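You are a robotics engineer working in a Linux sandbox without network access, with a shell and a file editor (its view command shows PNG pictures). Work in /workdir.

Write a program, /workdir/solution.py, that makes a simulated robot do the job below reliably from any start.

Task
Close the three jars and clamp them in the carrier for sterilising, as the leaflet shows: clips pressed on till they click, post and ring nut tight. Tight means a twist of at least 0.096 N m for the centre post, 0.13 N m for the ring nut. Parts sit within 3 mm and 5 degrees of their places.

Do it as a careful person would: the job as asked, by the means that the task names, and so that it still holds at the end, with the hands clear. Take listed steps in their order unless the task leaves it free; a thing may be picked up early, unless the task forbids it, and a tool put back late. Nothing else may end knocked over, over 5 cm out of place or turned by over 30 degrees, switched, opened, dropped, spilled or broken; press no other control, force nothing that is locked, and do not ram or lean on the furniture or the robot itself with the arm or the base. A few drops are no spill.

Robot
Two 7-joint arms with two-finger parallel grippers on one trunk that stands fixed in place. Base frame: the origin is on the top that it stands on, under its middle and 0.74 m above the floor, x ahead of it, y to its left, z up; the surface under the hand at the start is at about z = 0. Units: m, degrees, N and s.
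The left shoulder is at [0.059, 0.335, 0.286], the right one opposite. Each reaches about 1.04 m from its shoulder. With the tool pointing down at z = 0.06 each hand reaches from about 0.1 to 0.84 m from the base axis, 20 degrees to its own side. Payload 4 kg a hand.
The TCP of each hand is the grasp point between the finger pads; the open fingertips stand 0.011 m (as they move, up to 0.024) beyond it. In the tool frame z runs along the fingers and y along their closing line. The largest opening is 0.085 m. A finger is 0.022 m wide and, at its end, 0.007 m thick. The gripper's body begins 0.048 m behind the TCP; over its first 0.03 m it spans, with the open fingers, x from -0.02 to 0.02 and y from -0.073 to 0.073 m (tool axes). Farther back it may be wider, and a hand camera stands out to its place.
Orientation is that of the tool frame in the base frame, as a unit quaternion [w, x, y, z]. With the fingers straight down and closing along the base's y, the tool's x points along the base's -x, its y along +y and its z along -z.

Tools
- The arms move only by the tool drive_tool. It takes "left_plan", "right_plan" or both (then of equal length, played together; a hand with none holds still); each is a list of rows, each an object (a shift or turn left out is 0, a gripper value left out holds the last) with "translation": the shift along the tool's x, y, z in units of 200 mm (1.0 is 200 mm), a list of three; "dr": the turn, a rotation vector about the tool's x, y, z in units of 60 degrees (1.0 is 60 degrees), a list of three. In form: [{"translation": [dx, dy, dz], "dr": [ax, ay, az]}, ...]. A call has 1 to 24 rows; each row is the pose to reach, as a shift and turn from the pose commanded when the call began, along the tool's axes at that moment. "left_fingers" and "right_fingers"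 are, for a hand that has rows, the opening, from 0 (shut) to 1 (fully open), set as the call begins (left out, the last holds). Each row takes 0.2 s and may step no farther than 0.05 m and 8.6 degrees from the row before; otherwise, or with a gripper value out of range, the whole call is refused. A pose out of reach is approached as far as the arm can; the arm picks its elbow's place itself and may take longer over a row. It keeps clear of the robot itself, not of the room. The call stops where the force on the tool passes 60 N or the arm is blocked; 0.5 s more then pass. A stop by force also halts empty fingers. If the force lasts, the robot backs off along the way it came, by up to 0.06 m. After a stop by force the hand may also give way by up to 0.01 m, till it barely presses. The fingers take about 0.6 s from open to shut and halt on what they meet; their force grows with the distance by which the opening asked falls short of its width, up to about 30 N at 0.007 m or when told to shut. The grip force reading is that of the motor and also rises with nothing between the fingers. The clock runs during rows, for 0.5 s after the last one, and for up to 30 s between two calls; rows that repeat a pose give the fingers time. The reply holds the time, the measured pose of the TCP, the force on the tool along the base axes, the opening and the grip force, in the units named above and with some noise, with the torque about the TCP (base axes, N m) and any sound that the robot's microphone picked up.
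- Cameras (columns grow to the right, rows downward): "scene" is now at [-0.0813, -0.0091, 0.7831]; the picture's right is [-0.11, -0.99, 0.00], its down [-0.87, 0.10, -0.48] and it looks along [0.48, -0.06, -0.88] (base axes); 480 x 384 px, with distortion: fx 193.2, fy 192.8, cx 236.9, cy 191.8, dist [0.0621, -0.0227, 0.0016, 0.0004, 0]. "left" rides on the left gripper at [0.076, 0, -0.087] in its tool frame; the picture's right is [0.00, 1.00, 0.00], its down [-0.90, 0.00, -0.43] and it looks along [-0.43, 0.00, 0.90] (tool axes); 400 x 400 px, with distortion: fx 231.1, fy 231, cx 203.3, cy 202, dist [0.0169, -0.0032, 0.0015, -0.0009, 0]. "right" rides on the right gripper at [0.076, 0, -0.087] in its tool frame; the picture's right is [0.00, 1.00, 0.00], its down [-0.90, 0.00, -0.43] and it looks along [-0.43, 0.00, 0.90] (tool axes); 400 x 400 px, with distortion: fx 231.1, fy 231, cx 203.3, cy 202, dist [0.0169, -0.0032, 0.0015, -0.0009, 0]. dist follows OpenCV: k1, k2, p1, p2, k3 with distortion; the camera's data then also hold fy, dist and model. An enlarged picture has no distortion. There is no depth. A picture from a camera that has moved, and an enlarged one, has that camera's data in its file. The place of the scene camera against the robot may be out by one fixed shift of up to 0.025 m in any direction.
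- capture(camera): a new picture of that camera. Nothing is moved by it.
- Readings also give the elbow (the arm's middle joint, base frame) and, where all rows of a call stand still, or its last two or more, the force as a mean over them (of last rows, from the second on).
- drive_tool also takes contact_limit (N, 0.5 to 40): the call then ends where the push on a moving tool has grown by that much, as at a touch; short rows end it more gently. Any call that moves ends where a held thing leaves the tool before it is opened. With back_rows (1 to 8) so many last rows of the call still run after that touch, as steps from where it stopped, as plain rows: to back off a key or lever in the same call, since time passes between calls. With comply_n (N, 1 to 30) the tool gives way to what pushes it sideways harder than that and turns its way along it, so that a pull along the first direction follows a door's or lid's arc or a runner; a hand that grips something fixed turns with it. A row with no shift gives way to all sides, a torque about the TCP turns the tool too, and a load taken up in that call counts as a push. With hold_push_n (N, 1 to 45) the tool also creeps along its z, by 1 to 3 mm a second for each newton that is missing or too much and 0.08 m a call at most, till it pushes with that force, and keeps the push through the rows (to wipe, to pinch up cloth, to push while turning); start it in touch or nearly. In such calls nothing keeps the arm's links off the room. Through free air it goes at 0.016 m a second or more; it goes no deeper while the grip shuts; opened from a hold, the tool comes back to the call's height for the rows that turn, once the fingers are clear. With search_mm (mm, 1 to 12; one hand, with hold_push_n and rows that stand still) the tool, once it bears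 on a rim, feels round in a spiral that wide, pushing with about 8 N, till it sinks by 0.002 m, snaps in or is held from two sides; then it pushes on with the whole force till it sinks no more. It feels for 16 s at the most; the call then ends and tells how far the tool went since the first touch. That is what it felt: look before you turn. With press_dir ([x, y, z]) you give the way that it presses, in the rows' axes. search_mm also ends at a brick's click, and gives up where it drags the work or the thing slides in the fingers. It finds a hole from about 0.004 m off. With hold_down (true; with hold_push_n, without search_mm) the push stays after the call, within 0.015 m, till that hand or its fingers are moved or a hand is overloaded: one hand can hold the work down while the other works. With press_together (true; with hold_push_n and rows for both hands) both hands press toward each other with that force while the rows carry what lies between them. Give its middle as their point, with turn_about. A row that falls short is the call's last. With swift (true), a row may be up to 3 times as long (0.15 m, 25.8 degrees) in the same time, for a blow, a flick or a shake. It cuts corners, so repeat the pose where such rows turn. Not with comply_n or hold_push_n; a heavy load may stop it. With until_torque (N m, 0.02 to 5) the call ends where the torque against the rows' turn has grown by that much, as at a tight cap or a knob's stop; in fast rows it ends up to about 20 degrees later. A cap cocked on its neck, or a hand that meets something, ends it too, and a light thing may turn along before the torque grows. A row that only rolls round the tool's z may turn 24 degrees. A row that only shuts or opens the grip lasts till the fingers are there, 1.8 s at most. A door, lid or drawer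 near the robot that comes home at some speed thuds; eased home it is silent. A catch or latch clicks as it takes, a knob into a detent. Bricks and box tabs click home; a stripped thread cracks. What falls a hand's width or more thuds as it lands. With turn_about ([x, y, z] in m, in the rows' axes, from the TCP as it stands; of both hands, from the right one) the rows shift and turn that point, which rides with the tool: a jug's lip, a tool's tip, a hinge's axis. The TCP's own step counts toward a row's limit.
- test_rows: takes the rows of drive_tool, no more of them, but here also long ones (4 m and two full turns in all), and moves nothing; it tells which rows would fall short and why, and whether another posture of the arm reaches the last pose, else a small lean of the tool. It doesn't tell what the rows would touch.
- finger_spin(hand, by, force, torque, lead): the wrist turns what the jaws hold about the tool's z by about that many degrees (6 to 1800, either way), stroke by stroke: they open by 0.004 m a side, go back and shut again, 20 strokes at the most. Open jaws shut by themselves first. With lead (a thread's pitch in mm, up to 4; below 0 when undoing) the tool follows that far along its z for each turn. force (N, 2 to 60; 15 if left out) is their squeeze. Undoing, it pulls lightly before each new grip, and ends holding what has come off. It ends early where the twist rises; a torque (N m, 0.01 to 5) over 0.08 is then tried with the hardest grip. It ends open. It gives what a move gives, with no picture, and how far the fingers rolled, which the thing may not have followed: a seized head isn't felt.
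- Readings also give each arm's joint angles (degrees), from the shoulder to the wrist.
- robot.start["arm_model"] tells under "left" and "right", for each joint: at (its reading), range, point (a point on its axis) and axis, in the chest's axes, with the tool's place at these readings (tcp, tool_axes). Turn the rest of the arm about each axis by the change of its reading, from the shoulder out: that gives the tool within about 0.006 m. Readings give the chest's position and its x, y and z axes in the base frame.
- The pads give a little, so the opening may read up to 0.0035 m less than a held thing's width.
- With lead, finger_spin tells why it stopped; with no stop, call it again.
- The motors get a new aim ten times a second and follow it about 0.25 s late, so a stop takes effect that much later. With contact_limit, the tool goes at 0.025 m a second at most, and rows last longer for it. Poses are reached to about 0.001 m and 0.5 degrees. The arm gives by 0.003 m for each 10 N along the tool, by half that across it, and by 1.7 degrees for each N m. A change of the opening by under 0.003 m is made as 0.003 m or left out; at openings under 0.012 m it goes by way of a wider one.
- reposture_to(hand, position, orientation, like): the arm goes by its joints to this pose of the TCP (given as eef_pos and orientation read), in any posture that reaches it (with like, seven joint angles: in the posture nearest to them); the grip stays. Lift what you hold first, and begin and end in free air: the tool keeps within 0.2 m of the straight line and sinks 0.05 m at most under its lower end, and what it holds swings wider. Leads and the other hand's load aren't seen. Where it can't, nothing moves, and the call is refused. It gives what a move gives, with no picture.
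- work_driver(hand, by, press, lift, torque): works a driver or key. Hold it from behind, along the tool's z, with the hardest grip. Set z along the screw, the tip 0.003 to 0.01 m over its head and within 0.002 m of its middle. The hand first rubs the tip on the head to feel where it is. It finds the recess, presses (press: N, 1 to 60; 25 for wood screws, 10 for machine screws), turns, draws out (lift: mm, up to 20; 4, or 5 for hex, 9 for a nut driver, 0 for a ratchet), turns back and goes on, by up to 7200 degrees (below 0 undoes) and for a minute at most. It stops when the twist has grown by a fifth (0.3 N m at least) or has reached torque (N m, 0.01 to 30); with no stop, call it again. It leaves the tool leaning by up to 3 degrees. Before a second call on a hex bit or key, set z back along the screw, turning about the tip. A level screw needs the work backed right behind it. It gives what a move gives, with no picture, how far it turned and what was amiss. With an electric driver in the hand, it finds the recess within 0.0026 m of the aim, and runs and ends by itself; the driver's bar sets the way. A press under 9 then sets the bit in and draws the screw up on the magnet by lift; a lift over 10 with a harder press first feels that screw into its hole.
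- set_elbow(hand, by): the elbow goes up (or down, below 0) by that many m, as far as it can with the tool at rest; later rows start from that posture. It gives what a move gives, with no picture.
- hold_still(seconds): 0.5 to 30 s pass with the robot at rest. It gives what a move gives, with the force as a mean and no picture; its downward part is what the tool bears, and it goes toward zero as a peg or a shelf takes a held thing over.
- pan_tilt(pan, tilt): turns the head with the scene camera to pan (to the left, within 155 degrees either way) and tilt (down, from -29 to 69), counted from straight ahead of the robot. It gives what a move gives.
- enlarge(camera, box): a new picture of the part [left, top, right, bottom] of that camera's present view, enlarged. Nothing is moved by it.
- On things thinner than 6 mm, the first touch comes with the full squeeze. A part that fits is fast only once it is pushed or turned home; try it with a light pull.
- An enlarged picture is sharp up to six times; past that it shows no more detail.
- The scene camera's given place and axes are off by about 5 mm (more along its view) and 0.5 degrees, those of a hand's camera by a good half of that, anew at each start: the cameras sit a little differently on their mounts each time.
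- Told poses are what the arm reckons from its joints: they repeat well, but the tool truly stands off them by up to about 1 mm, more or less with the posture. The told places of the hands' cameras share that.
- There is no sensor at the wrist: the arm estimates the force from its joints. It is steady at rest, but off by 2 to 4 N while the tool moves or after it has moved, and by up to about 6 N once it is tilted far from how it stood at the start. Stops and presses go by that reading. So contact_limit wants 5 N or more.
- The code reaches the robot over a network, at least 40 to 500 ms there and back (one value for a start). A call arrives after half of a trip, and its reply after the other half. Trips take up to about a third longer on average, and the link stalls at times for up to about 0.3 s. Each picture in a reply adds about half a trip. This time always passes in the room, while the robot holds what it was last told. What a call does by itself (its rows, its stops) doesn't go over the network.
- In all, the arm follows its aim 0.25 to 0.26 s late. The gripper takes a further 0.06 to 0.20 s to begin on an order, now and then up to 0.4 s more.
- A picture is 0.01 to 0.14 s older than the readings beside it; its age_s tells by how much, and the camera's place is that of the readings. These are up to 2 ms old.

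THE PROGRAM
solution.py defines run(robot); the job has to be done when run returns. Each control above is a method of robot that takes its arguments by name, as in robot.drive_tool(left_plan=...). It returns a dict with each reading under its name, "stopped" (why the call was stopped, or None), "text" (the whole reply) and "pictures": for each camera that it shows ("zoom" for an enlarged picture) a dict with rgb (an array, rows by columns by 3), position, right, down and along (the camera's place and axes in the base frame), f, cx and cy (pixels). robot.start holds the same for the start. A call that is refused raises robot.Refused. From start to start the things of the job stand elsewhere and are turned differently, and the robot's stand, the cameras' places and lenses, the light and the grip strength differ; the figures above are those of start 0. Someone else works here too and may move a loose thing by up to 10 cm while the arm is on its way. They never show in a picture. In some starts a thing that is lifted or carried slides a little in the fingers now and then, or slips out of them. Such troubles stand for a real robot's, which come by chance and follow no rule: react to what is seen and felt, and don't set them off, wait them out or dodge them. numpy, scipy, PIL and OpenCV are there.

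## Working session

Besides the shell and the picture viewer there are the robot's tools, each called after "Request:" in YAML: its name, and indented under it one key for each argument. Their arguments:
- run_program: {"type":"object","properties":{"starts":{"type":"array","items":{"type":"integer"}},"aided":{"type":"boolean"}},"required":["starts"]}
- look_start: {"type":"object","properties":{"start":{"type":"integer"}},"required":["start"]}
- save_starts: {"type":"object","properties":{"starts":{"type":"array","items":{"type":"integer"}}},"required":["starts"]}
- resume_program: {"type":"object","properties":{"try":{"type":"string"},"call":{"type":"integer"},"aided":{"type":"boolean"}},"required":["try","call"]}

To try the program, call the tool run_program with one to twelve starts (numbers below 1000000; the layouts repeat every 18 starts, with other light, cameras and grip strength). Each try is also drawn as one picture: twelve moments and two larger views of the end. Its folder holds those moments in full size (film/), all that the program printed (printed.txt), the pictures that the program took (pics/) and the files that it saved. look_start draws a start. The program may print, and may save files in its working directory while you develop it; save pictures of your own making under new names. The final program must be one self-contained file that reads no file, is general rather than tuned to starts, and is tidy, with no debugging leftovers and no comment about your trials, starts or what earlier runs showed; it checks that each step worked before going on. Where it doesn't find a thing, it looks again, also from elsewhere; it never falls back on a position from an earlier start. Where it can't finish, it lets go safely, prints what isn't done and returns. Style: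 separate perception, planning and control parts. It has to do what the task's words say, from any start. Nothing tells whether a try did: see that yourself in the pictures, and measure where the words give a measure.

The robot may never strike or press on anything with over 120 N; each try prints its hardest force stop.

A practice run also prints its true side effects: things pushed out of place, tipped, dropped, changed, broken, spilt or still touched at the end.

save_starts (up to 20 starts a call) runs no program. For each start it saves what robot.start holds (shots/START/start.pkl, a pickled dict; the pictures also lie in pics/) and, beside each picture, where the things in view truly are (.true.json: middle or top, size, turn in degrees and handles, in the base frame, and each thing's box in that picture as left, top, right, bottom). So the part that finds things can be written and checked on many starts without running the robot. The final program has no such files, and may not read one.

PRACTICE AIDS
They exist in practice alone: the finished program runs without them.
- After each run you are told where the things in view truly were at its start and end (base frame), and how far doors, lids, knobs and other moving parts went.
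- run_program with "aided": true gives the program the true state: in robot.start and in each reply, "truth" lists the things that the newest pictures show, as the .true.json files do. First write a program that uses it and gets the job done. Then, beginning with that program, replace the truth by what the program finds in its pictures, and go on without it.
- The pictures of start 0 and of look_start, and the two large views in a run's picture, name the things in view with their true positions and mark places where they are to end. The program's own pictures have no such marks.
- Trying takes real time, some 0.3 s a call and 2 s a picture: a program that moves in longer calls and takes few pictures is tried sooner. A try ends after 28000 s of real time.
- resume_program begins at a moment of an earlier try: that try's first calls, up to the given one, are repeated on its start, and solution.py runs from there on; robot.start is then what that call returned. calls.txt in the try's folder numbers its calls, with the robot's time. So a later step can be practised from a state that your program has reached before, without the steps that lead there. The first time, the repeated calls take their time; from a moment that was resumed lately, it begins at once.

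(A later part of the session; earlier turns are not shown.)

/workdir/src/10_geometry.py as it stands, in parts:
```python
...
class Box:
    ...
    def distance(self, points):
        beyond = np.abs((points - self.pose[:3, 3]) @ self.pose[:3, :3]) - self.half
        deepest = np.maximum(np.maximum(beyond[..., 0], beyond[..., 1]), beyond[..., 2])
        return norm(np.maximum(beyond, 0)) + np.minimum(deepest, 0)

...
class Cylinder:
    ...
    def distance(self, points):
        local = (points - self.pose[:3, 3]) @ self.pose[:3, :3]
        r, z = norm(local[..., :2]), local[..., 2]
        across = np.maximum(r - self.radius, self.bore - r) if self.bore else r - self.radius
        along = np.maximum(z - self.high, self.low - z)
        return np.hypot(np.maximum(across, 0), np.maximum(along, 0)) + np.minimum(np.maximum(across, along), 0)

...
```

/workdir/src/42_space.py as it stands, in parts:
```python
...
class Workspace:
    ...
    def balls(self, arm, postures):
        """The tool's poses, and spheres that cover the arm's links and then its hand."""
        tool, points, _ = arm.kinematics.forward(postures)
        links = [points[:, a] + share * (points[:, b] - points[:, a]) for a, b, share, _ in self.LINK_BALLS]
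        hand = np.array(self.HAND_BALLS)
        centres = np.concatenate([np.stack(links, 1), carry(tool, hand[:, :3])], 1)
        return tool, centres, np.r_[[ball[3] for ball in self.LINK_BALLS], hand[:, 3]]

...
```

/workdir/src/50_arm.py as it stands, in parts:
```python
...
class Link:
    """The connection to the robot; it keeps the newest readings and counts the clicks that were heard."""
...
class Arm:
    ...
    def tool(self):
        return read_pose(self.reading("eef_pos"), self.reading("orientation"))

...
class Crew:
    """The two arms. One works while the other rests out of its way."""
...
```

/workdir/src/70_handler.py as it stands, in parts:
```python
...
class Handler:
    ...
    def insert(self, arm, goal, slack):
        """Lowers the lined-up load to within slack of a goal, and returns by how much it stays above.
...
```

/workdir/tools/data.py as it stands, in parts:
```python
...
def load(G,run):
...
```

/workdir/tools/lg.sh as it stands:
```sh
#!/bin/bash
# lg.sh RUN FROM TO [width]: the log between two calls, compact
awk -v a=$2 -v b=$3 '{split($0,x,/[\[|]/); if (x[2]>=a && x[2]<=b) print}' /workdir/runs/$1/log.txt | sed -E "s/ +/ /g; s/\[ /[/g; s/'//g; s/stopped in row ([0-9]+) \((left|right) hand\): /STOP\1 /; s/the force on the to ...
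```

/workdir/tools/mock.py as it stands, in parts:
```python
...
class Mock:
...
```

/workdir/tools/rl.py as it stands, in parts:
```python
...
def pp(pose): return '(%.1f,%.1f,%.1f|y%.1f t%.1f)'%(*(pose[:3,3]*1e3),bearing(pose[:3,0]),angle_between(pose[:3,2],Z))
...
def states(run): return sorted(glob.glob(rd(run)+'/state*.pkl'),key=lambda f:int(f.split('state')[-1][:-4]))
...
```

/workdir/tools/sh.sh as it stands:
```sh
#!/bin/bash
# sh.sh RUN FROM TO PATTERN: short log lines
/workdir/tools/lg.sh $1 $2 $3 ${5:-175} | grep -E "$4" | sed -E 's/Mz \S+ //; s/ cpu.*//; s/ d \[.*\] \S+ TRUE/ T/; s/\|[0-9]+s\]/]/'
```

```bash
cd /workdir && export OMP_NUM_THREADS=1 && cat > /tmp/t1.py <<'E'
import sys,pickle,glob
run=sys.argv[1]; names=sys.argv[2].split(','); lo=int(sys.argv[3]); last=None
for n in sorted(int(f.split('/')[-1][:-4]) for f in glob.glob(f'/workdir/runs/{run}/p/[0-9]*.pkl')):
    if n<lo or (len(sys.argv)>4 and n>int(sys.argv[4])): continue
    T=pickle.load(open(f'/workdir/runs/{run}/p/{n}.pkl','rb'))['truth']
    row=[(t['name'].split()[-1],[round(x*1e3) for x in t['centre']],round(t.get('yaw',0)),round(t.get('tilt',0))) for t in T if t['name'].split()[-1] in names]
    if row!=last: print(n,' '.join(f'{a} {b} y{c} t{d}' for a,b,c,d in row))
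    last=row
E
cp /tmp/t1.py tools/track.py; python3 tools/track.py 021_start9 post,base,holder 880 | head -40; echo; python3 tools/track.py 021_start11 post,base,holder 880; tail -30 runs/021_start9/calls.txt | cut -c1-200 | tail -4
```

```text
880 holder [413, -44, 131] y149 t0 post [405, -55, 87] y-66 t0
895 holder [413, -44, 131] y149 t0 post [405, -55, 87] y-66 t0 base [405, -55, 25] y-90 t0
1005 holder [412, -45, 131] y149 t0 post [405, -55, 87] y-66 t0 base [405, -55, 25] y-90 t0
1009 holder [412, -45, 131] y149 t0 post [405, -55, 87] y-66 t0
1015 holder [412, -45, 131] y149 t0 post [405, -55, 87] y-66 t0 base [405, -55, 25] y-90 t0
1018 holder [412, -45, 131] y149 t0 post [405, -55, 87] y-66 t0
1036 holder [412, -45, 131] y149 t0 post [405, -55, 87] y-66 t0 base [405, -55, 25] y-90 t0
1123 holder [412, -46, 131] y149 t0 post [406, -56, 87] y-66 t0 base [406, -56, 25] y-90 t0
1126 holder [412, -46, 131] y149 t0 post [406, -56, 87] y-66 t0
1138 holder [412, -46, 131] y149 t0 post [406, -56, 87] y-66 t0 base [406, -56, 25] y-90 t0
1142 holder [412, -46, 131] y149 t0 post [406, -56, 87] y-66 t0
1154 holder [412, -46, 131] y149 t0 post [406, -56, 87] y-66 t0 base [406, -56, 25] y-90 t0
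1177 holder [412, -46, 131] y149 t0 post [406, -56, 87] y-66 t0
1189 holder [412, -46, 131] y149 t0 post [406, -56, 87] y-66 t0 base [406, -56, 25] y-90 t0
1194 holder [412, -46, 131] y149 t0 post [406, -56, 87] y-66 t0
1205 holder [412, -46, 131] y149 t0 post [406, -56, 87] y-66 t0 base [406, -56, 25] y-90 t0
1273 holder [412, -46, 131] y149 t0 post [406, -57, 87] y-66 t0 base [406, -57, 25] y-90 t0
1276 holder [412, -46, 131] y149 t0 post [406, -57, 87] y-66 t0
1282 holder [412, -46, 131] y149 t0 post [406, -57, 87] y-66 t0 base [406, -57, 25] y-90 t0
1285 holder [412, -46, 131] y149 t0 post [406, -57, 87] y-66 t0
1303 holder [412, -46, 131] y149 t0 post [406, -57, 87] y-66 t0 base [406, -57, 25] y-90 t0
1445 holder [413, -47, 131] y149 t0 post [406, -57, 87] y-66 t0 base [406, -57, 25] y-90 t0
1448 holder [413, -47, 131] y149 t0 post [406, -57, 87] y-66 t0
1476 holder [413, -47, 131] y149 t0 post [406, -57, 87] y-66 t0 base [406, -57, 25] y-90 t0
1598 holder [413, -47, 131] y149 t0 post [406, -57, 87] y-66 t0
1604 holder [413, -47, 131] y149 t0 post [406, -57, 87] y-66 t0 base [406, -57, 25] y-90 t0
1607 holder [413, -47, 131] y149 t0 post [406, -57, 87] y-66 t0
1625 holder [413, -47, 131] y149 t0 post [406, -57, 87] y-66 t0 base [406, -57, 25] y-90 t0

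882 holder [413, -44, 131] y150 t0 post [405, -55, 87] y-56 t0 base [405, -55, 25] y-90 t0
962 holder [412, -44, 131] y150 t0 post [405, -55, 87] y-56 t0 base [405, -55, 25] y-90 t0
1092 holder [413, -44, 131] y147 t0 post [405, -55, 87] y-58 t0 base [405, -55, 25] y-90 t0
1818 4406.4 s drive_tool
1819 4407.9 s drive_tool
1820 4409.3 s drive_tool
1821 4415.0 s drive_tool
```

```bash
cd /workdir && tools/lg.sh 021_start9 1000 1821 200 | grep -E "lower|line_up|tighten|fit holder|CLEAR|measure_hold" | sed -E 's/ cpu.*//' | cut -c1-150; tools/lg.sh 021_start9 1730 1821 220 | grep -v "\. drive . 1 " | sed -E 's/\{until_torque: /{/; s/the torque grew.*//; s/ o 0.*g / g /' | cut -c1-150 | awk 'NR%3==0'
```

```text
[1002|2154s] CLEAR HAND <run_path>.Setback: the nut does not screw down
[1010|2170s] lower 0.6 mm above
[1030|2205s] measure_hold hold (0.2,0.2,44.0|y-180.0 t179.7) seen (-0.5,0.1,45.7|y179.9 t179.2)
[1037|2214s] fit holder 0.72/292 c0.97 (405.5,-56.6,120.7|y59.3 t0.0) d [-0.4 -0.7 -0.1] 0.1 TRUE(412,-45,131|y149 t0 z123-139)
[1040|2218s] line_up (405.5,-56.6,136.9|y120.6 t0.0)
[1041|2221s] lower 8.1 mm above
[1082|2354s] tighten 2339 90 90 59! 90 90 90 90 90 90 90 17! 13! False
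[1120|2478s] CLEAR HAND <run_path>.Setback: the nut does not screw down
[1127|2490s] lower 0.3 mm above
[1148|2522s] measure_hold hold (-0.4,-0.0,44.0|y179.7 t179.8) seen (-1.1,-0.0,45.8|y179.6 t179.4)
[1155|2531s] fit holder 0.71/293 c1.07 (406.3,-57.1,120.6|y59.6 t0.0) d [0.8 -0.5 -0.1] 0.2 TRUE(412,-46,131|y149 t0 z123-139)
[1158|2535s] line_up (406.3,-57.1,136.8|y150.4 t0.0)
[1159|2538s] lower 8.2 mm above
[1165|2549s] tighten 2353 34! 24! False
[1171|2567s] CLEAR HAND <run_path>.Setback: the nut does not screw down
[1178|2580s] lower -0.2 mm above
[1199|2618s] measure_hold hold (0.5,-0.0,44.3|y-0.1 t179.7) seen (0.0,-0.0,45.8|y-0.2 t178.5)
[1206|2628s] fit holder 0.75/245 c1.09 (405.5,-57.4,120.4|y59.4 t0.0) d [-0.8 -0.3 -0.1] 0.2 TRUE(412,-46,131|y149 t0 z123-139)
[1210|2635s] line_up (405.5,-57.4,136.6|y-119.8 t0.0)
[1211|2637s] lower 8.4 mm above
[1242|2730s] tighten 2408 90 90 90 90 4! 90 90 27! 20! False
[1270|2822s] CLEAR HAND <run_path>.Setback: the nut does not screw down
[1277|2836s] lower 0.7 mm above
[1297|2869s] measure_hold hold (-0.2,0.2,44.1|y179.6 t179.8) seen (-1.1,0.0,46.2|y179.5 t179.1)
[1304|2878s] fit holder 0.73/295 c1.11 (405.9,-57.4,120.4|y59.4 t0.0) d [0.4 0. -0.1] 0.0 TRUE(412,-46,131|y149 t0 z123-139)
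[1308|2885s] line_up (405.9,-57.4,136.6|y120.5 t0.0)
[1309|2887s] lower 8.7 mm above
[1380|3103s] tighten 2505 90 43! 90 34! 90 90 90 90 90 75! 90 78! 90 90 26! 90 5! 90 90 45! 9! False
[1442|3304s] CLEAR HAND <run_path>.Setback: the nut does not screw down
[1449|3317s] lower 1.6 mm above
[1469|3351s] measure_hold hold (0.4,-0.1,43.7|y0.4 t179.7) seen (-0.3,-0.1,45.7|y0.2 t179.0)
[1477|3368s] fit holder 0.74/244 c1.05 (405.8,-57.9,120.3|y59.3 t0.0) d [-0.1 -0.6 -0.1] 0.1 TRUE(413,-47,131|y149 t0 z123-139)
[1481|3374s] line_up (405.8,-57.9,136.5|y-134.2 t0.0)
[1482|3376s] lower 9.0 mm above
[1540|3562s] tighten 2589 90 9! 90 90 90 63! 90 90 90 90 10! 90 90 90 90 36! 13! False
[1592|3731s] CLEAR HAND <run_path>.Setback: the nut does not screw down
[1599|3746s] lower 0.7 mm above
[1619|3777s] measure_hold hold (1.2,0.0,44.0|y0.0 t179.9) seen (0.6,-0.0,45.5|y-0.0 t179.4)
[1626|3786s] fit holder 0.74/230 c0.93 (405.9,-57.5,120.2|y59.9 t0.0) d [0.1 0.5 -0.1] 0.6 TRUE(413,-47,131|y149 t0 z123-139)
[1629|3791s] line_up (405.9,-57.5,136.4|y105.5 t0.0)
[1630|3793s] lower 10.0 mm above
[1731|4113s] tighten 2867 90 90 90 90 90 90 90 90 90 90 90 90 48! 90 90 27! 90 29! 61! 46! 90 19! 81! 90 19! 90 90 90 51! 4! False
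[1821|4415s] CLEAR HAND <run_path>.Setback: the nut does not screw down
[1734|4121s] . drive l 24 {1.0} [408.1 -57.7 184.9] F [0.0, 2.6, -0.4] Mz 0.03 g 33.8 
[1741|4144s] . drive l 24 {1.0} [408.2 -57.5 185.5] F [-1.8, 3.0, 0.2] Mz -0.02 g 33.7 
[1748|4167s] . drive l 24 {1.0} [408.1 -57.7 186.2] F [-1.9, 4.0, 1.1] Mz -0.08 g 33.4 
[1755|4190s] . drive l 24 {1.0} [407.8 -57.3 187. ] F [-2.1, 3.4, 0.0] Mz -0.17 g 34.0 
[1762|4213s] . drive l 24 {1.0} [408.1 -57.4 187.6] F [-0.2, 1.7, 0.9] Mz 0.03 g 34.2 
[1769|4237s] . drive l 24 {1.0} [408. -57.3 188.3] F [0.2, 0.2, 0.6] Mz -0.14 g 33.7 
[1776|4260s] . drive l 24 {1.0} [407.9 -57.3 189. ] F [-2.3, 0.5, -0.7] Mz -0.18 g 33.5 
[1783|4283s] . drive l 24 {1.0} [408.3 -57.4 189.5] F [-0.7, 2.0, -0.5] Mz 0.07 g 33.9 
[1790|4308s] . drive l 24 {1.0} [408.3 -57.3 190. ] F [0.6, 1.4, -0.8] Mz 0.1 g 33.7 
[1797|4332s] . drive l 24 {1.0} [408.2 -57.1 190.5] F [0.0, 2.0, -0.6] Mz -0.12 g 33.7 
[1804|4357s] . drive l 24 {1.0} [408.7 -56.3 191.5] F [-1.1, 1.8, -0.2] Mz -0.1 g 34.1 
[1811|4381s] . drive l 24 {1.0} [408. -56.5 192. ] F [0.0, 1.5, 0.2] Mz 0.09 g 34.1 
[1818|4406s] . drive l 24 {1.0} [408.1 -56.6 192.6] F [1.1, 1.6, 1.2] Mz -0.1 g 33.7 
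[1821|4415s] ill,seconds=0.5)
```

```bash
cd /workdir && tools/sh.sh 021_start14 900 1280 "next_move|identify|lower|measure_hold" 190 | cut -c1-175 | head -40; echo; tools/sh.sh 021_start11 820 882 "next_move|identify|lower|measure_hold" 190 | cut -c1-175;  tools/sh.sh 021_start9 830 893 "next_move|identify|lower|measure_hold" 190 | cut -c1-175
```

```text
[908] measure_hold hold (0.2,0.1,30.6|y-29.8 t179.8) seen (-1.2,0.2,32.8|y-29.8 t179.3)
[919] lower -1.2 mm above
[924] next_move right nut (340.0,-291.8,27.3|y21.2 t106.1) w28/0 pitch 2->15 DOWN (430.4,-224.3,23.9|y-35.7 t90.0) cost 408
[934] measure_hold hold (-4.9,0.4,19.7|y-89.7 t74.8) seen (-5.5,0.4,21.3|y-89.6 t76.1)
[941] lower -2.5 mm above
[958] identify nut 0.79 c0.97 (429.0,-227.8,25.2|y-34.2 t106.4) mid [414.6 -248.8 17.6] TRUE(414,-249,20|y-35 t106 z-1-41) [948, 951, 958]
[958] next_move right nut (429.0,-227.8,27.3|y-34.2 t106.4) w28/0 pitch 2->15 DOWN (430.4,-224.3,23.9|y-35.7 t90.0) cost 341
[970] measure_hold hold (-4.8,0.4,20.1|y-90.1 t74.9) seen (-5.5,0.4,21.8|y-90.1 t76.8)
[977] lower -2.6 mm above
[991] identify nut 0.83 c1.01 (428.1,-227.6,24.7|y-35.3 t106.4) mid [413.3 -248.4 17.2] TRUE(413,-249,20|y-36 t106 z-1-41) [984, 988, 991]
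[991] next_move right nut (428.1,-227.6,27.3|y-35.3 t106.4) w28/0 pitch 2->15 DOWN (430.4,-224.3,23.9|y-35.7 t90.0) cost 356
[1001] measure_hold hold (5.3,0.3,18.8|y90.3 t75.0) seen (5.3,0.3,18.7|y90.3 t74.7)
[1008] lower -1.7 mm above
[1021] identify nut 0.81 c1.02 (425.5,-230.3,24.5|y-35.8 t106.4) mid [410.6 -251. 16.9] TRUE(411,-251,20|y-36 t106 z-1-41) [1015, 1018, 1021]
[1021] next_move right nut (425.5,-230.3,27.3|y-35.8 t106.4) w28/0 pitch 1->15 DOWN (380.4,-224.2,23.9|y-35.7 t90.0) cost 336
[1030] measure_hold hold (-5.5,0.3,19.7|y-90.1 t74.6) seen (-6.2,0.4,21.7|y-90.0 t76.4)
[1037] lower -2.4 mm above
[1051] identify nut 0.83 c1.01 (377.9,-228.0,25.1|y-35.0 t106.4) mid [363.2 -248.9 17.5] TRUE(363,-249,20|y-36 t106 z-1-41) [1044, 1048, 1051]
[1051] next_move right nut (377.9,-228.0,27.3|y-35.0 t106.4) w28/0 pitch 1->15 DOWN (430.4,-224.3,23.9|y-35.7 t90.0) cost 365
[1060] measure_hold hold (5.4,0.3,18.8|y90.0 t75.0) seen (5.6,0.3,18.4|y90.1 t74.5)
[1067] lower -1.9 mm above
[1080] identify nut 0.81 c1.01 (425.5,-230.5,25.3|y-35.5 t106.3) mid [410.6 -251.3 17.8] TRUE(411,-251,20|y-36 t106 z-1-41) [1074, 1077, 1080]
[1080] next_move right nut (425.5,-230.5,27.3|y-35.5 t106.3) w28/0 pitch 1->15 DOWN (380.4,-224.2,23.9|y-35.7 t90.0) cost 336
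[1089] measure_hold hold (-4.9,0.4,20.4|y-90.5 t74.9) seen (-5.6,0.4,22.2|y-90.4 t76.5)
[1096] lower -2.5 mm above
[1110] identify nut 0.82 c0.98 (377.5,-227.8,25.1|y-35.2 t106.5) mid [362.8 -248.6 17.6] TRUE(363,-249,20|y-36 t106 z-1-41) [1103, 1107, 1110]
[1110] next_move right nut (377.5,-227.8,27.3|y-35.2 t106.5) w28/0 pitch 2->15 DOWN (430.4,-224.3,23.9|y-35.7 t90.0) cost 367
[1119] measure_hold hold (4.6,0.3,19.2|y89.5 t75.1) seen (4.7,0.2,18.9|y89.3 t74.7)
[1126] lower -1.7 mm above
[1139] identify nut 0.82 c1.02 (425.9,-229.4,25.0|y-35.9 t106.4) mid [410.9 -250.1 17.5] TRUE(411,-250,20|y-36 t106 z-1-41) [1133, 1136, 1139]
[1139] next_move right nut (425.9,-229.4,27.3|y-35.9 t106.4) w28/0 pitch 1->15 DOWN (380.4,-224.2,23.9|y-35.7 t90.0) cost 335
[1148] measure_hold hold (-4.6,0.3,20.2|y-89.7 t75.3) seen (-5.2,0.3,21.8|y-89.7 t76.8)
[1155] lower -2.5 mm above
[1169] identify nut 0.82 c0.99 (378.1,-227.6,25.7|y-35.5 t106.4) mid [363.2 -248.3 18.2] TRUE(364,-249,20|y-36 t106 z-1-41) [1162, 1166, 1169]
[1169] next_move right nut (378.1,-227.6,27.3|y-35.5 t106.4) w28/0 pitch 2->15 DOWN (430.4,-224.3,23.9|y-35.7 t90.0) cost 368
[1179] measure_hold hold (5.6,0.1,18.6|y88.8 t75.0) seen (5.6,0.2,18.4|y88.7 t74.6)
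[1186] lower -1.5 mm above
[1199] identify nut 0.82 c1.05 (424.9,-230.0,25.1|y-36.0 t106.4) mid [409.9 -250.6 17.6] TRUE(410,-250,20|y-36 t106 z-1-41) [1193, 1196, 1199]
[1199] next_move right nut (424.9,-230.0,27.3|y-36.0 t106.4) w28/0 pitch 1->15 DOWN (380.4,-224.2,23.9|y-35.7 t90.0) cost 335
[1208] measure_hold hold (-5.3,0.4,19.4|y-90.0 t74.9) seen (-5.9,0.4,21.1|y-90.0 t76.6)

[821] next_move left holder (265.1,-129.7,10.0|y-0.1 t0.0) w28/0 pitch 0->0 SEAT (405.3,-54.8,121.5|y59.5 t0.0) cost 57
[830] measure_hold hold (0.3,0.9,30.1|y149.7 t179.8) seen (0.4,0.9,29.9|y149.8 t179.4)
[841] lower 1.1 mm above
[846] next_move left nut (250.4,-45.7,10.0|y90.4 t0.0) w6/0 pitch 25->25 DOWN (365.1,134.9,10.0|y60.0 t0.0) cost 154
[855] measure_hold hold (-13.6,0.7,53.5|y179.0 t155.0) seen (-13.9,0.3,52.6|y178.7 t152.0)
[862] lower -0.2 mm above
[873] identify nut 0.83 c1.04 (366.1,134.6,9.7|y59.1 t0.6) mid [365.9 134.5 36.3] TRUE(366,134,37|y-120 t0 z10-64) [867, 870, 873]
[873] next_move left nut (365.9,134.5,10.0|y59.1 t0.0) w6/0 pitch 0->0 SEAT (405.9,-54.0,137.7|y119.5 t0.0) cost 52
[882] measure_hold hold (-0.6,0.8,44.0|y-179.9 t179.8) seen (-1.4,0.7,46.1|y-179.9 t178.8)
[834] measure_hold hold (1.0,0.0,29.5|y134.9 t180.0) seen (0.3,0.0,30.8|y134.9 t179.8)
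[845] lower 0.7 mm above
[850] next_move left nut (195.7,-36.8,14.0|y102.4 t90.0) w28/0 pitch 18->53 DOWN (320.1,143.0,15.2|y-30.0 t22.0) cost 506
[861] measure_hold hold (-7.0,0.0,23.6|y-93.1 t105.1) seen (-7.6,0.0,24.2|y-93.0 t104.4)
[869] lower 0.0 mm above
[880] identify nut 0.82 c1.00 (321.1,145.4,9.1|y157.2 t0.6) mid [320.9 145.2 35.7] TRUE(321,145,37|y-23 t0 z10-64) [874, 877, 880]
[880] next_move left nut (320.9,145.2,10.0|y157.2 t0.0) w6/0 pitch 0->0 SEAT (404.6,-55.0,137.2|y-119.6 t0.0) cost 97
[889] measure_hold hold (-0.7,0.2,44.1|y0.1 t179.7) seen (-1.2,0.1,45.6|y-0.0 t179.2)
```

```bash
cd /workdir && tools/sh.sh 021_start4 720 893 "next_move|identify|fit seal|fit jar|check_seat|CLEAR|DONE|fingers: 0.0|cl: 20" 190 | cut -c1-165 | head -60
```

```text
[725] check_seat
[727] fit jar 0.60/742 c1.41 (382.8,-104.8,21.3|y-30.1 t0.5) T(383,-103,59|y96 t0 z19-99)
[728] DONE jar (383.4,-103.8,19.7|y-30.1 t0.0) TRUE(383,-103,59|y96 t0 z19-99)
[728] next_move left seal (414.9,235.2,18.0|y-179.9 t0.0) w10/0 pitch 15->15 SEAT (384.2,-5.5,89.5|y60.0 t0.0) cost 245
[732] fit seal 0.78/281 c1.08 (415.4,235.6,18.8|y-179.9 t0.0) T(411,235,19|y-90 t0 z18-21)
[735] . drive l 1 {fingers: 0.0} [376.1 235.7 41.4] F [2.8, 2.8, 0.4] o 0.01 g 29.6 [hardest press of base, trunk or arm so far: 54 N, stops so far: 1]
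[737] fit seal 0.80/272 c1.05 (415.5,235.8,19.6|y179.4 t0.0) T(411,235,19|y-91 t0 z18-21)
[744] fit jar 0.70/584 c1.30 (383.9,-6.9,20.2|y-45.3 t0.0) T(384,-6,59|y-75 t0 z19-99)
[750] . drive l 12 {cl: 20} [402.2 26. 115.5] F [1.6, 6.4, 0.6] o 0.01 g 29.9 [hardest press of base, trunk or arm so far: 54 N, stops so far: 1]
[752] check_seat
[754] fit seal 0.69/279 c1.05 (383.0,-8.0,93.4|y59.9 t0.8) T(385,-5,94|y150 t1 z92-96)
[755] DONE seal (383.9,-6.9,90.7|y60.0 t0.0) TRUE(385,-5,94|y150 t1 z92-96)
[755] next_move left seal (318.9,234.7,18.0|y-179.9 t0.0) w10/0 pitch 25->25 SEAT (298.2,-54.1,89.7|y180.0 t0.0) cost 246
[759] fit seal 0.80/278 c1.11 (319.0,235.7,18.8|y-179.9 t0.0) T(315,235,19|y-90 t0 z18-21)
[762] . drive l 1 {fingers: 0.0} [284.4 235.1 42.4] F [2.0, 1.5, -0.1] o 0.01 g 30.2 [hardest press of base, trunk or arm so far: 54 N, stops so far: 1]
[764] fit seal 0.81/270 c1.01 (319.6,235.3,19.5|y179.4 t0.0) T(315,235,19|y-90 t0 z18-21)
[771] fit jar 0.55/573 c1.02 (299.0,-53.1,20.2|y-45.7 t0.0) T(299,-54,59|y107 t0 z19-99)
[776] . drive l 12 {cl: 20} [266.4 -54.8 116.1] F [0.0, 2.4, 0.4] o 0.01 g 29.7 [hardest press of base, trunk or arm so far: 54 N, stops so far: 1]
[778] check_seat
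[780] fit seal 0.69/260 c0.91 (301.2,-54.4,92.9|y179.9 t0.8) T(297,-55,93|y-90 t0 z92-95)
[781] DONE seal (299.0,-53.1,90.7|y180.0 t0.0) TRUE(297,-55,93|y-90 t0 z92-95)
[781] next_move left seal (222.9,235.2,18.0|y-179.9 t0.0) w10/0 pitch 25->25 SEAT (383.4,-103.8,90.2|y-60.0 t0.0) cost 728
[788] fit seal 0.78/279 c1.05 (223.1,235.5,18.8|y-179.9 t0.0) T(219,235,19|y-90 t0 z18-21)
[791] . drive l 1 {fingers: 0.0} [190.7 235.5 47. ] F [1.7, 2.2, 0.2] o 0.0 g 20.2 [hardest press of base, trunk or arm so far: 54 N, stops so far: 1]
[793] CLEAR HAND <run_path>.Setback: the fingers did not close on the seal
[802] identify seal 0.81 c1.09 (223.3,236.1,19.4|y-179.5 t0.1) mid [219.7 236. 20.7] TRUE(219,236,19|y-90 t0 z18-21) [796, 799, 802]
[802] next_move left seal (223.3,236.1,18.0|y-179.5 t0.0) w10/0 pitch 25->25 SEAT (383.4,-103.8,90.2|y-60.0 t0.0) cost 1031
[806] fit seal 0.78/279 c1.05 (223.6,236.2,18.8|y-179.5 t0.0) T(219,236,19|y-90 t0 z18-21)
[809] . drive l 1 {fingers: 0.0} [191.2 235.5 46.8] F [3.0, 1.8, 0.5] o 0.0 g 24.1 [hardest press of base, trunk or arm so far: 54 N, stops so far: 1]
[811] CLEAR HAND <run_path>.Setback: the fingers did not close on the seal
[820] identify seal 0.80 c1.09 (223.7,234.1,19.4|y179.6 t0.1) mid [220.1 234.1 20.7] TRUE(220,234,19|y-91 t0 z18-21) [814, 817, 820]
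[820] next_move left seal (223.7,234.1,18.0|y179.6 t0.0) w10/33 pitch 30->25 DOWN (268.2,94.8,10.0|y180.0 t0.0) cost 890
[824] fit seal 0.81/279 c1.07 (223.8,234.2,18.9|y-179.3 t0.0) T(220,234,19|y-91 t0 z18-21)
[828] . drive l 1 {fingers: 0.0} [189.6 226. 45.7] F [1.7, 2.0, -0.5] o 0.0 g 23.7 [hardest press of base, trunk or arm so far: 54 N, stops so far: 1]
[830] CLEAR HAND <run_path>.Setback: the fingers did not close on the seal
[839] identify seal 0.80 c1.09 (223.9,232.6,19.2|y174.8 t0.3) mid [220.3 232.9 20.5] TRUE(220,233,19|y-95 t0 z18-21) [833, 836, 839]
[839] next_move left seal (223.9,232.6,18.0|y174.8 t0.0) w10/18 pitch 30->25 DOWN (268.2,94.8,10.0|y180.0 t0.0) cost 840
[843] fit seal 0.79/279 c1.08 (224.3,232.5,18.8|y175.4 t0.0) T(220,233,19|y-95 t0 z18-21)
[846] . drive l 1 {fingers: 0.0} [190.4 229.2 45.5] F [2.6, 1.2, 0.5] o 0.0 g 24.0 [hardest press of base, trunk or arm so far: 54 N, stops so far: 1]
[848] CLEAR HAND <run_path>.Setback: the fingers did not close on the seal
[857] identify seal 0.80 c1.10 (225.1,235.5,19.2|y170.2 t0.3) mid [221.6 236.1 20.5] TRUE(221,236,19|y-100 t0 z18-21) [851, 854, 857]
[857] next_move left seal (225.1,235.5,18.0|y170.2 t0.0) w10/18 pitch 30->25 DOWN (268.2,94.8,10.0|y-180.0 t0.0) cost 1141
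[861] fit seal 0.80/279 c1.09 (225.2,235.5,19.0|y170.7 t0.0) T(221,236,19|y-100 t0 z18-21)
[864] . drive l 1 {fingers: 0.0} [191.1 235. 45.7] F [1.6, 0.4, -2.2] o 0.0 g 24.3 [hardest press of base, trunk or arm so far: 54 N, stops so far: 1]
[866] CLEAR HAND <run_path>.Setback: the fingers did not close on the seal
[875] identify seal 0.79 c1.10 (225.7,238.4,19.0|y164.3 t0.4) mid [222.2 239.4 20.3] TRUE(222,239,19|y-106 t0 z18-21) [869, 872, 875]
[875] next_move SETBACK no seal can be reached
[884] identify seal 0.79 c1.09 (225.6,238.2,19.0|y164.2 t0.4) mid [222.1 239.1 20.3] TRUE(222,239,19|y-106 t0 z18-21) [878, 881, 884]
[884] next_move SETBACK no seal can be reached
[893] identify seal 0.79 c1.10 (225.8,238.4,18.9|y164.3 t0.4) mid [222.3 239.4 20.2] TRUE(222,239,19|y-106 t0 z18-21) [887, 890, 893]
[893] next_move SETBACK no seal can be reached
```

```bash
cd /workdir && tools/lg.sh 021_start4 245 300 210 | sed -E 's/Mz \S+ //; s/ o 0.*g [0-9.]+//' | cut -c1-190; echo; tools/lg.sh 021_start14 815 835 210 | sed -E 's/Mz \S+ //; s/ o 0.*g [0-9.]+//' | cut -c1-190
```

```text
[246|428s] view left cpu 0.5
[247|432s] . drive l 8 [424.7 143.6 217.7] F [1.5, 1.1, -0.7] 
[249|433s] view left cpu 0.4
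[249|433s] identify clip 0.34 c0.39 (381.5,302.9,43.7|y4.5 t98.3) mid [401.3 303. 40.8] TRUE(315,-345,30|y-90 t0 z10-50) [243, 246, 249]
[249|433s] search 80 places leans (0,) dismissed 5 missing [clip] cpu 74.6
[250|460s] . drive l 7 [395. 364.2 329.6] F [1.5, 1.5, -0.1] 
[251|468s] . repos r 0 [421.1 -337. 391.5] F [-0.3, 0.2, 0.1] 
[252|470s] . repos r 0 [350.2 -341.8 347.3] F [-0.4, 1.1, 0.8] 
[253|472s] . repos r 0 [241.6 -325.8 643.3] F [-3.3, 0.0, -0.5] 
[254|472s] !! REFUSED reposture_to was refused: it found no way there; nothing moved
[255|497s] . repos r 0 [84.4 -298.6 509. ] F [-2.1, 0.9, -0.4] 
[256|499s] . repos r 0 [11.7 -172.1 391.9] F [-1.0, -0.6, 1.3] 
[257|507s] . repos r 0 [52.4 -182.8 464. ] F [-3.3, 0.7, -0.4] 
[258|510s] . repos r 0 [57.5 -241.1 551.7] F [-2.9, 0.4, 1.1] 
[258|510s] view SETBACK there is no free way for the right arm
[259|519s] . repos r 0 [-48.5 -378.6 636.6] F [-3.5, 0.0, -0.5] 
[260|525s] . repos r 0 [-108.1 -530.3 512.5] F [-3.1, 0.6, 1.2] 
[261|527s] . repos r 0 [-215.4 -555.4 337. ] F [-2.3, -0.7, 0.2] 
[262|529s] . repos r 0 [-318.5 -463.5 199.5] F [-0.5, 0.6, -0.2] 
[263|531s] . repos r 0 [-146.6 -551.4 230.2] F [-2.1, 0.7, -1.6] 
[264|532s] . repos r 0 [-25.2 -519.7 250.1] F [-1.7, 0.7, -0.5] 
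[265|534s] . drive r 2 [-25. -519.1 183.6] F [-0.9, 0.1, 0.7] 
[267|535s] view right cpu 9.7
[268|541s] . drive r 2 [-25.6 -519.5 249.9] F [-0.7, 0.6, -1.0] 
[269|543s] . repos r 0 [-51.7 -474.1 231. ] F [-1.1, -0.6, 0.5] 
[270|544s] . repos r 0 [-57.9 -435.2 218.3] F [-1.8, -0.8, 1.5] 
[271|546s] . repos r 0 [-39.7 -485.3 226.2] F [-2.8, 1.5, 1.0] 
[272|548s] . repos r 0 [5.3 -539.5 233.7] F [-1.0, 1.8, 0.1] 
[273|551s] . repos r 0 [83.8 -580.3 241. ] F [-1.9, 1.1, 0.8] 
[274|553s] . repos r 0 [190.6 -586. 249.9] F [-1.9, 0.0, 0.8] 
[275|554s] . drive r 2 [188.6 -586. 211.3] F [-1.7, 0.6, -1.0] [the right upper arm leant on something, up to 57 N, hardest press of base, trunk or arm so far: 54 N, stops so far: 1, STO
[275|554s] !! drive_tool STOP2 the arm was blocked (upper arm on something outside); the commanded p
[275|554s] posture [67.4, -48.5, 95.0, 106.1, 34.3, 92.1, 52.6]
[275|554s] view SETBACK the right arm was stopped: STOP2 the arm was blocked (upper arm on something outside)
[276|571s] . drive r 1 [188.6 -586.4 250.6] F [-0.6, 1.3, -0.1] [the right upper arm leant on something, up to 10 N, hardest press of base, trunk or arm so far: 54 N, stops so far: 1]
[277|574s] . repos r 0 [153.2 -721.1 457.8] F [-1.8, 0.5, -0.6] [hardest press of base, trunk or arm so far: 54 N, stops so far: 1]
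[278|574s] !! REFUSED reposture_to was refused: it found no way there; nothing moved
[279|581s] . repos r 0 [28.5 -615.5 554.7] F [-3.5, -0.8, -0.2] [hardest press of base, trunk or arm so far: 54 N, stops so far: 1]
[280|587s] . repos r 0 [7.3 -673.7 618.8] F [-3.2, 0.2, -1.5] [hardest press of base, trunk or arm so far: 54 N, stops so far: 1]
[281|604s] . repos r 0 [-147.8 -738.9 772. ] F [-4.3, 0.0, -1.3] [hardest press of base, trunk or arm so far: 54 N, stops so far: 1]
[282|604s] !! REFUSED reposture_to was refused: it found no way there; nothing moved
[283|626s] . repos r 0 [-268.4 -690.3 669.5] F [-2.5, -0.1, 0.0] [hardest press of base, trunk or arm so far: 54 N, stops so far: 1]
[284|628s] . repos r 0 [-343.4 -595.4 584. ] F [-2.1, 0.1, 0.6] [hardest press of base, trunk or arm so far: 54 N, stops so far: 1]
[285|631s] . repos r 0 [-356. -466.9 671.7] F [-3.1, -0.5, -0.8] [hardest press of base, trunk or arm so far: 54 N, stops so far: 1]
[286|635s] . repos r 0 [-354.7 -469.2 668.4] F [-3.8, 0.1, 0.5] [hardest press of base, trunk or arm so far: 54 N, stops so far: 1]
[287|638s] . repos r 0 [-264.6 -507.1 670.8] F [-3.9, 1.0, -0.3] [hardest press of base, trunk or arm so far: 54 N, stops so far: 1]
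[288|640s] . repos r 0 [-208.1 -468. 664.5] F [-4.2, -0.9, 0.3] [hardest press of base, trunk or arm so far: 54 N, stops so far: 1]
[289|647s] . repos r 0 [-130. -568. 615.7] F [-3.3, 1.3, 0.4] [hardest press of base, trunk or arm so far: 54 N, stops so far: 1]
[290|649s] . repos r 0 [-163.1 -680.5 559.6] F [-2.9, 0.3, -0.2] [hardest press of base, trunk or arm so far: 54 N, stops so far: 1]
[291|652s] . repos r 0 [-287.3 -756.7 563.3] F [-1.4, 0.5, -0.8] [hardest press of base, trunk or arm so far: 54 N, stops so far: 1]
[292|652s] !! REFUSED reposture_to was refused: it found no way there; nothing moved
[292|652s] view SETBACK there is no free way for the right arm
[292|652s] view SETBACK there is no free way for the right arm
[292|652s] view SETBACK there is no free way for the right arm
[293|684s] . repos r 0 [-291.5 -707. 713.6] F [-3.3, -0.4, -1.0] [hardest press of base, trunk or arm so far: 54 N, stops so far: 1]
[294|695s] . repos r 0 [-353.5 -654.4 829.3] F [-3.4, 0.4, -0.4] [hardest press of base, trunk or arm so far: 54 N, stops so far: 1]
[295|695s] !! REFUSED reposture_to was refused: it found no way there; nothing moved
[296|718s] . repos r 0 [-646.2 -522.3 878.5] F [-2.5, 0.2, -0.2] [hardest press of base, trunk or arm so far: 54 N, stops so far: 1]
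[297|720s] . repos r 0 [-320.4 -401.7 999.9] F [-4.1, 0.0, 0.4] [hardest press of base, trunk or arm so far: 54 N, stops so far: 1]
[298|724s] . repos r 0 [34.1 -343.9 875. ] F [-4.6, 0.3, 0.3] [hardest press of base, trunk or arm so far: 54 N, stops so far: 1]
[299|726s] . repos r 0 [184. -275.1 606.9] F [-3.1, -0.2, 0.6] [hardest press of base, trunk or arm so far: 54 N, stops so far: 1]
[300|731s] . repos r 0 [333.4 -297.6 599.9] F [-1.9, -0.8, 0.1] [hardest press of base, trunk or arm so far: 54 N, stops so far: 1]

[815|1807s] . drive r 24 [436.9 -259. 86. ] F [0.5, -2.1, 2.5] 
[817|1808s] fit clip 0.74/264 c1.22 (404.6,-303.8,15.5|y143.5 t90.0) d [0.4 0.2 -1.5] 0.3 TRUE(417,-287,17|y144 t90 z10-24)
[818|1813s] . drive r 8 {cl: 8} [418.9 -284.4 28.9] F [1.0, 0.3, 1.7] 
[820|1816s] . drive r 1 {fingers: 0.624} [419.3 -284.1 29.3] F [1.6, -0.1, 2.5] 
[822|1817s] fit clip 0.72/212 c1.15 (404.4,-305.0,14.5|y143.7 t90.0) d [-0.3 -1.2 -1. ] 0.2 TRUE(417,-287,17|y144 t90 z10-24)
[822|1817s] fit held_clip 0.73/206 c1.15 (404.1,-305.4,13.6|y143.8 t88.8) d [-0.3 -0.4 -0.5] 1.3 TRUE(417,-287,17|y144 t90 z10-24)
[822|1817s] measure_hold hold (-7.7,0.5,28.6|y-90.0 t134.8) seen (-7.4,0.6,29.5|y-89.9 t136.1) cpu 0.2
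[823|1820s] . drive r 4 [419.2 -283.9 54.9] F [0.8, -0.7, 0.0] 
[825|1821s] fit held_clip 0.70/204 c1.16 (404.0,-305.2,38.9|y143.7 t88.9) d [-0. 0. 0.] 0.0 TRUE(417,-287,42|y144 t90 z35-49)
[825|1821s] fit held_clip 0.76/199 c1.24 (404.0,-305.2,39.3|y143.8 t89.5) d [-0. -0. 0.2] 1.0 TRUE(417,-287,42|y144 t90 z35-49)
[825|1821s] pick cpu 0.7
[826|1828s] . drive r 24 [388.3 -230.5 141.1] F [0.0, -1.6, 2.6] [the right upper arm leant on something, up to 37 N, hardest press of base, trunk or arm so far: 36 N, stops so far: 1, 
[826|1828s] !! drive_tool STOP18 the arm was blocked (upper arm on something outside); the commanded 
[826|1828s] posture [-2.8, 26.2, -4.9, 112.2, -19.0, 55.4, 136.4]
[826|1828s] CLEAR HAND <run_path>.Setback: the right arm was stopped: STOP18 the arm was blocked (upper arm on something outside
[827|1830s] . drive r 3 {cl: 20} [388.1 -230.5 171.3] F [0.1, -1.4, 0.5] [hardest press of base, trunk or arm so far: 36 N, stops so far: 1]
[829|1831s] fit held_clip 0.74/204 c1.25 (386.2,-226.9,140.8|y-144.8 t22.5) d [-0. 0. -0.] 0.0 TRUE(382,-222,162|y-144 t24 z141-184)
[829|1831s] fit held_clip 0.76/210 c1.29 (386.5,-227.2,140.4|y-144.6 t23.2) d [0.1 -0.1 -0.5] 0.8 TRUE(382,-222,162|y-144 t24 z141-184)
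[830|1836s] . drive r 16 [418.8 -284.2 48.7] F [0.7, -1.1, 2.5] [hardest press of base, trunk or arm so far: 36 N, stops so far: 1]
[832|1838s] fit held_clip 0.69/204 c1.16 (403.7,-305.3,33.5|y144.0 t88.7) d [-0. -0. 0.] 0.0 TRUE(416,-287,37|y144 t90 z29-44)
[832|1838s] fit held_clip 0.73/174 c1.16 (403.7,-304.9,32.0|y143.7 t85.2) d [0. 0.2 -0.2] 3.7 TRUE(416,-287,37|y144 t90 z29-44)
[833|1841s] . drive r 10 {cl: 6.0} [419. -284.4 29.5] F [0.0, -0.7, 2.6] [hardest press of base, trunk or arm so far: 36 N, stops so far: 1, STOP9 touch]
[833|1841s] lower 0.2 mm above cpu 0.0
[834|1843s] . drive r 1 {fingers: 1.0} [419. -284.4 29.5] F [0.1, -0.9, 2.6] [hardest press of base, trunk or arm so far: 36 N, stops so far: 1]
[835|1844s] . drive r 3 [438. -258.6 61.3] F [-0.2, 0.0, 1.9] [hardest press of base, trunk or arm so far: 36 N, stops so far: 1]
```

```bash
cd /workdir && export OMP_NUM_THREADS=1 && ls runs/021_start14 | head -30; head -c 600 runs/021_start14/calls.txt; cat > /tmp/d4.py <<'E'
import sys; sys.path.insert(0,'/workdir/tools')
from pc2 import *
import rl
for run,layout,q in (('021_start14',14,[-2.8, 26.2, -4.9, 112.2, -19.0, 55.4, 136.4]),('021_start4',4,[67.4, -48.5, 95.0, 106.1, 34.3, 92.1, 52.6])):
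    S=pickle.load(open(rl.states(run)[0],'rb')); m=mock.Mock(layout,G); crew=Crew(Link(m),S['board']); sp=crew.space; arm=crew.arms[1]
    q=np.array(q); tool,c,r=sp.balls(arm,q[None]); c=c[0]; print(run,pp(tool[0]),'board',S['board'][:3,3]*1e3)
    for i in range(8):
        d=[s.distance(c[i])-r[i] for s in sp.furniture+[sp.towel]]; print('  ',i,c[i]*1e3,'f',np.argmin(d),'%.0f'%(min(d)*1e3))
E
python3 /tmp/d4.py
```

```text
calls.txt
film
film.png
log.txt
o
p
pics
printed.txt
solution.py
state271.pkl
state399.pkl
state424.pkl
state485.pkl
state510.pkl
state536.pkl
state562.pkl
state590.pkl
state617.pkl
state644.pkl
state670.pkl
state727.pkl
state785.pkl
state899.pkl
state924.pkl
1 0.3 s capture
2 0.9 s enlarge
3 4.4 s drive_tool
4 5.8 s hold_still
5 6.3 s enlarge
6 9.1 s drive_tool
7 10.6 s hold_still
8 11.0 s enlarge
9 17.3 s drive_tool
10 21.3 s drive_tool
11 22.8 s hold_still
12 23.2 s enlarge
13 27.4 s drive_tool
14 28.8 s hold_still
15 29.2 s enlarge
16 33.0 s drive_tool
17 34.5 s hold_still
18 34.9 s enlarge
19 41.2 s drive_tool
20 43.1 s drive_tool
21 44.6 s hold_still
22 45.0 s enlarge
23 51.0 s drive_tool
24 52.5 s hold_still
25 52.9 s enlarge
26 55.5 s drive_tool
27 57.0 s hold_still
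28 57.4 s enlarge
29 61.2 s drive_tool
30 62.7 s hold_still
31 63.1 s enlar021_start14 (388,-231,141|y125 t159) board [365.1 -55.8   0. ]
   0 [ 106.1 -337.8  380.3] f 4 44
   1 [ 143.1 -339.6  455.8] f 4 31
   2 [ 180.1 -341.4  531.4] f 4 28
   3 [ 217.1 -343.2  607. ] f 4 27
   4 [ 244.8 -344.5  663.7] f 4 20
   5 [ 297.  -339.2  605.1] f 3 53
   6 [ 349.1 -333.9  546.5] f 3 58
   7 [ 401.3 -328.6  487.9] f 3 63
021_start4 (189,-586,212|y37 t157) board [314.8 -55.1   0. ]
   0 [  36.6 -404.5  356.8] f 4 14
   1 [  14.1 -462.4  413.5] f 13 -48
   2 [  -8.5 -520.4  470.3] f 13 -34
   3 [ -31.1 -578.3  527. ] f 13 26
   4 [ -48.1 -621.8  569.6] f 13 58
   5 [  26.5 -638.7  551.4] f 13 81
   6 [ 101.1 -655.6  533.2] f 13 98
   7 [ 175.7 -672.5  515. ] f 13 115
```

```bash
cd /workdir && tools/sh.sh 021_start4 0 622 "identify clip|search|SETBACK|calib|find_car" 190 | cut -c1-160 | head -70
```

```text
[8] find_carrier (354.4,-55.0,10.0|y60.3 t0.0)
[22] calibrate right [0.1 -0.6 -1.7] [-0.24, -0.02, 0.11] carrier (354.7,-54.8,10.0|y60.1 t0.0)
[55] calibrate left [1.4 1.1 1.7] [-0.07, 0.0, 0.1] carrier (355.1,-54.7,10.0|y60.1 t0.0)
[194] identify clip 0.80 c1.25 (314.8,-344.7,10.6|y89.9 t0.6) mid [314.9 -344.9 30.6] TRUE(315,-345,30|y-90 t0 z10-50) [188, 191, 194]
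[203] identify clip 0.77 c1.24 (315.0,-344.4,10.8|y90.1 t0.1) mid [315. -344.4 30.8] TRUE(315,-345,30|y-90 t0 z10-50) [197, 200, 203]
[212] identify clip 0.73 c1.07 (468.4,-357.2,16.2|y-87.7 t89.6) mid [448.4 -358. 16.4] TRUE(449,-358,17|y-88 t90 z10-24) [206, 209, 212]
[222] identify clip 0.44 c0.56 (352.7,275.1,50.8|y179.4 t145.2) mid [353.1 286.5 34.3] TRUE(315,-345,30|y-90 t0 z10-50) [216, 219, 222]
[231] identify clip 0.35 c0.40 (326.5,291.7,38.1|y-179.3 t158.6) mid [325.9 299. 19.5] TRUE(315,-345,30|y-90 t0 z10-50) [225, 228, 231]
[240] identify clip 0.29 c0.37 (360.3,284.6,36.8|y176.6 t144.7) mid [362.4 295.9 20.5] TRUE(315,-345,30|y-90 t0 z10-50) [234, 237, 240]
[249] identify clip 0.34 c0.39 (381.5,302.9,43.7|y4.5 t98.3) mid [401.3 303. 40.8] TRUE(315,-345,30|y-90 t0 z10-50) [243, 246, 249]
[249] search 80 places leans (0,) dismissed 5 missing [clip]
[258] view SETBACK there is no free way for the right arm
[275] view SETBACK the right arm was stopped: STOP2 the arm was blocked (upper arm on something outside)
[292] view SETBACK there is no free way for the right arm
[292] view SETBACK there is no free way for the right arm
[292] view SETBACK there is no free way for the right arm
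[329] identify clip 0.28 c0.35 (70.1,267.6,44.3|y155.7 t147.5) mid [60.1 271.7 27.4] TRUE(315,-345,30|y-90 t0 z10-50) [310, 319, 329]
[341] identify clip 0.22 c0.28 (27.1,283.8,43.1|y-86.8 t92.9) mid [44.5 274. 42.1] TRUE(315,-345,30|y-90 t0 z10-50) [332, 335, 341]
[351] view SETBACK there is no free way for the right arm
[351] view SETBACK there is no free way for the right arm
[365] identify clip 0.32 c0.36 (185.7,-400.2,38.1|y179.4 t156.9) mid [185.2 -408. 19.7] TRUE(244,-412,16|y31 t113 z-5-37) [359, 362, 365]
[365] search 80 places leans (24,) dismissed 10 missing [clip]
[375] identify clip 0.22 c0.25 (296.5,-38.6,53.6|y159.3 t159.0) mid [303.2 -36. 34.9] TRUE(315,-345,30|y-90 t0 z10-50) [368, 371, 375]
[384] identify clip 0.25 c0.25 (293.9,-44.4,34.9|y6.1 t107.3) mid [295.3 -63.5 29. ] TRUE(315,-345,30|y-90 t0 z10-50) [378, 381, 384]
[393] identify clip 0.23 c0.25 (379.7,3.2,57.3|y80.9 t149.5) mid [370.8 -1.8 40. ] TRUE(315,-345,30|y-90 t0 z10-50) [387, 390, 393]
[402] identify clip 0.24 c0.29 (300.3,-71.0,62.4|y21.5 t165.2) mid [297.9 -75.6 43.1] TRUE(315,-345,30|y-90 t0 z10-50) [396, 399, 402]
[411] identify clip 0.21 c0.25 (317.7,-63.2,73.7|y46.2 t172.7) mid [318.7 -65.5 53.8] TRUE(315,-345,30|y-90 t0 z10-50) [405, 408, 411]
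[411] search 9 places leans (0, 24) dismissed 15 missing [clip]
[458] identify clip 0.27 c0.37 (324.0,301.9,10.1|y0.4 t3.8) mid [322.9 302.6 30.1] TRUE(315,-345,30|y-90 t0 z10-50) [452, 455, 458]
[467] identify clip 0.41 c0.45 (344.3,292.2,37.4|y-179.2 t158.6) mid [343.6 299.4 18.8] TRUE(315,-345,30|y-90 t0 z10-50) [461, 464, 467]
[468] view SETBACK there is no free way for the right arm
[468] view SETBACK there is no free way for the right arm
[468] view SETBACK there is no free way for the right arm
[482] identify clip 0.24 c0.29 (84.1,-402.7,47.7|y98.8 t160.0) mid [77.6 -405. 28.9] TRUE(244,-412,16|y31 t113 z-5-37) [472, 479, 482]
[491] identify clip 0.38 c0.49 (409.3,291.0,39.1|y179.9 t157.9) mid [409.3 298.5 20.6] TRUE(315,-345,30|y-90 t0 z10-50) [485, 488, 491]
[500] identify clip 0.38 c0.53 (359.4,291.3,38.6|y-180.0 t158.7) mid [359.5 298.6 19.9] TRUE(315,-345,30|y-90 t0 z10-50) [494, 497, 500]
[500] search 80 places leans (0,) dismissed 5 missing [clip]
[509] identify clip 0.42 c0.56 (316.6,291.6,37.9|y-179.7 t158.3) mid [316.6 299. 19.3] TRUE(315,-345,30|y-90 t0 z10-50) [503, 506, 509]
[522] identify clip 0.30 c0.39 (42.5,275.5,34.9|y-174.9 t74.5) mid [61.7 277.2 40.3] TRUE(315,-345,30|y-90 t0 z10-50) [512, 515, 522]
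[531] identify clip 0.49 c0.60 (386.8,305.9,6.9|y0.3 t34.8) mid [387. 294.5 23.3] TRUE(315,-345,30|y-90 t0 z10-50) [525, 528, 531]
[545] identify clip 0.31 c0.37 (66.7,277.8,49.3|y-176.4 t100.1) mid [47. 276.6 45.8] TRUE(315,-345,30|y-90 t0 z10-50) [534, 537, 545]
[547] view SETBACK there is no free way for the right arm
[547] view SETBACK there is no free way for the right arm
[547] view SETBACK there is no free way for the right arm
[557] view SETBACK there is no free way for the left arm
[570] identify clip 0.58 c0.59 (88.3,-435.2,31.7|y89.5 t89.7) mid [68.3 -435.2 31.8] TRUE(244,-412,16|y31 t113 z-5-37) [557, 570]
[570] search 80 places leans (24,) dismissed 10 missing [clip]
[586] identify clip 0.29 c0.23 (312.4,-130.6,31.8|y176.7 t29.9) mid [302.5 -131.9 49.2] TRUE(315,-345,30|y-90 t0 z10-50) [580, 583, 586]
[595] identify clip 0.31 c0.32 (293.3,-45.6,27.9|y-0.4 t98.2) mid [292.8 -65.4 25. ] TRUE(315,-345,30|y-90 t0 z10-50) [589, 592, 595]
[604] identify clip 0.23 c0.25 (303.9,3.2,63.7|y58.1 t147.8) mid [294.5 8.2 46.7] TRUE(315,-345,30|y-90 t0 z10-50) [598, 601, 604]
[613] identify clip 0.25 c0.26 (291.7,-37.3,52.8|y173.1 t168.2) mid [294.8 -34.6 33.3] TRUE(315,-345,30|y-90 t0 z10-50) [607, 610, 613]
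[622] identify clip 0.34 c0.39 (262.3,-101.2,51.0|y179.0 t143.8) mid [261.7 -113. 34.8] TRUE(315,-345,30|y-90 t0 z10-50) [616, 619, 622]
[622] search 12 places leans (0, 24) dismissed 15 missing [clip]
```

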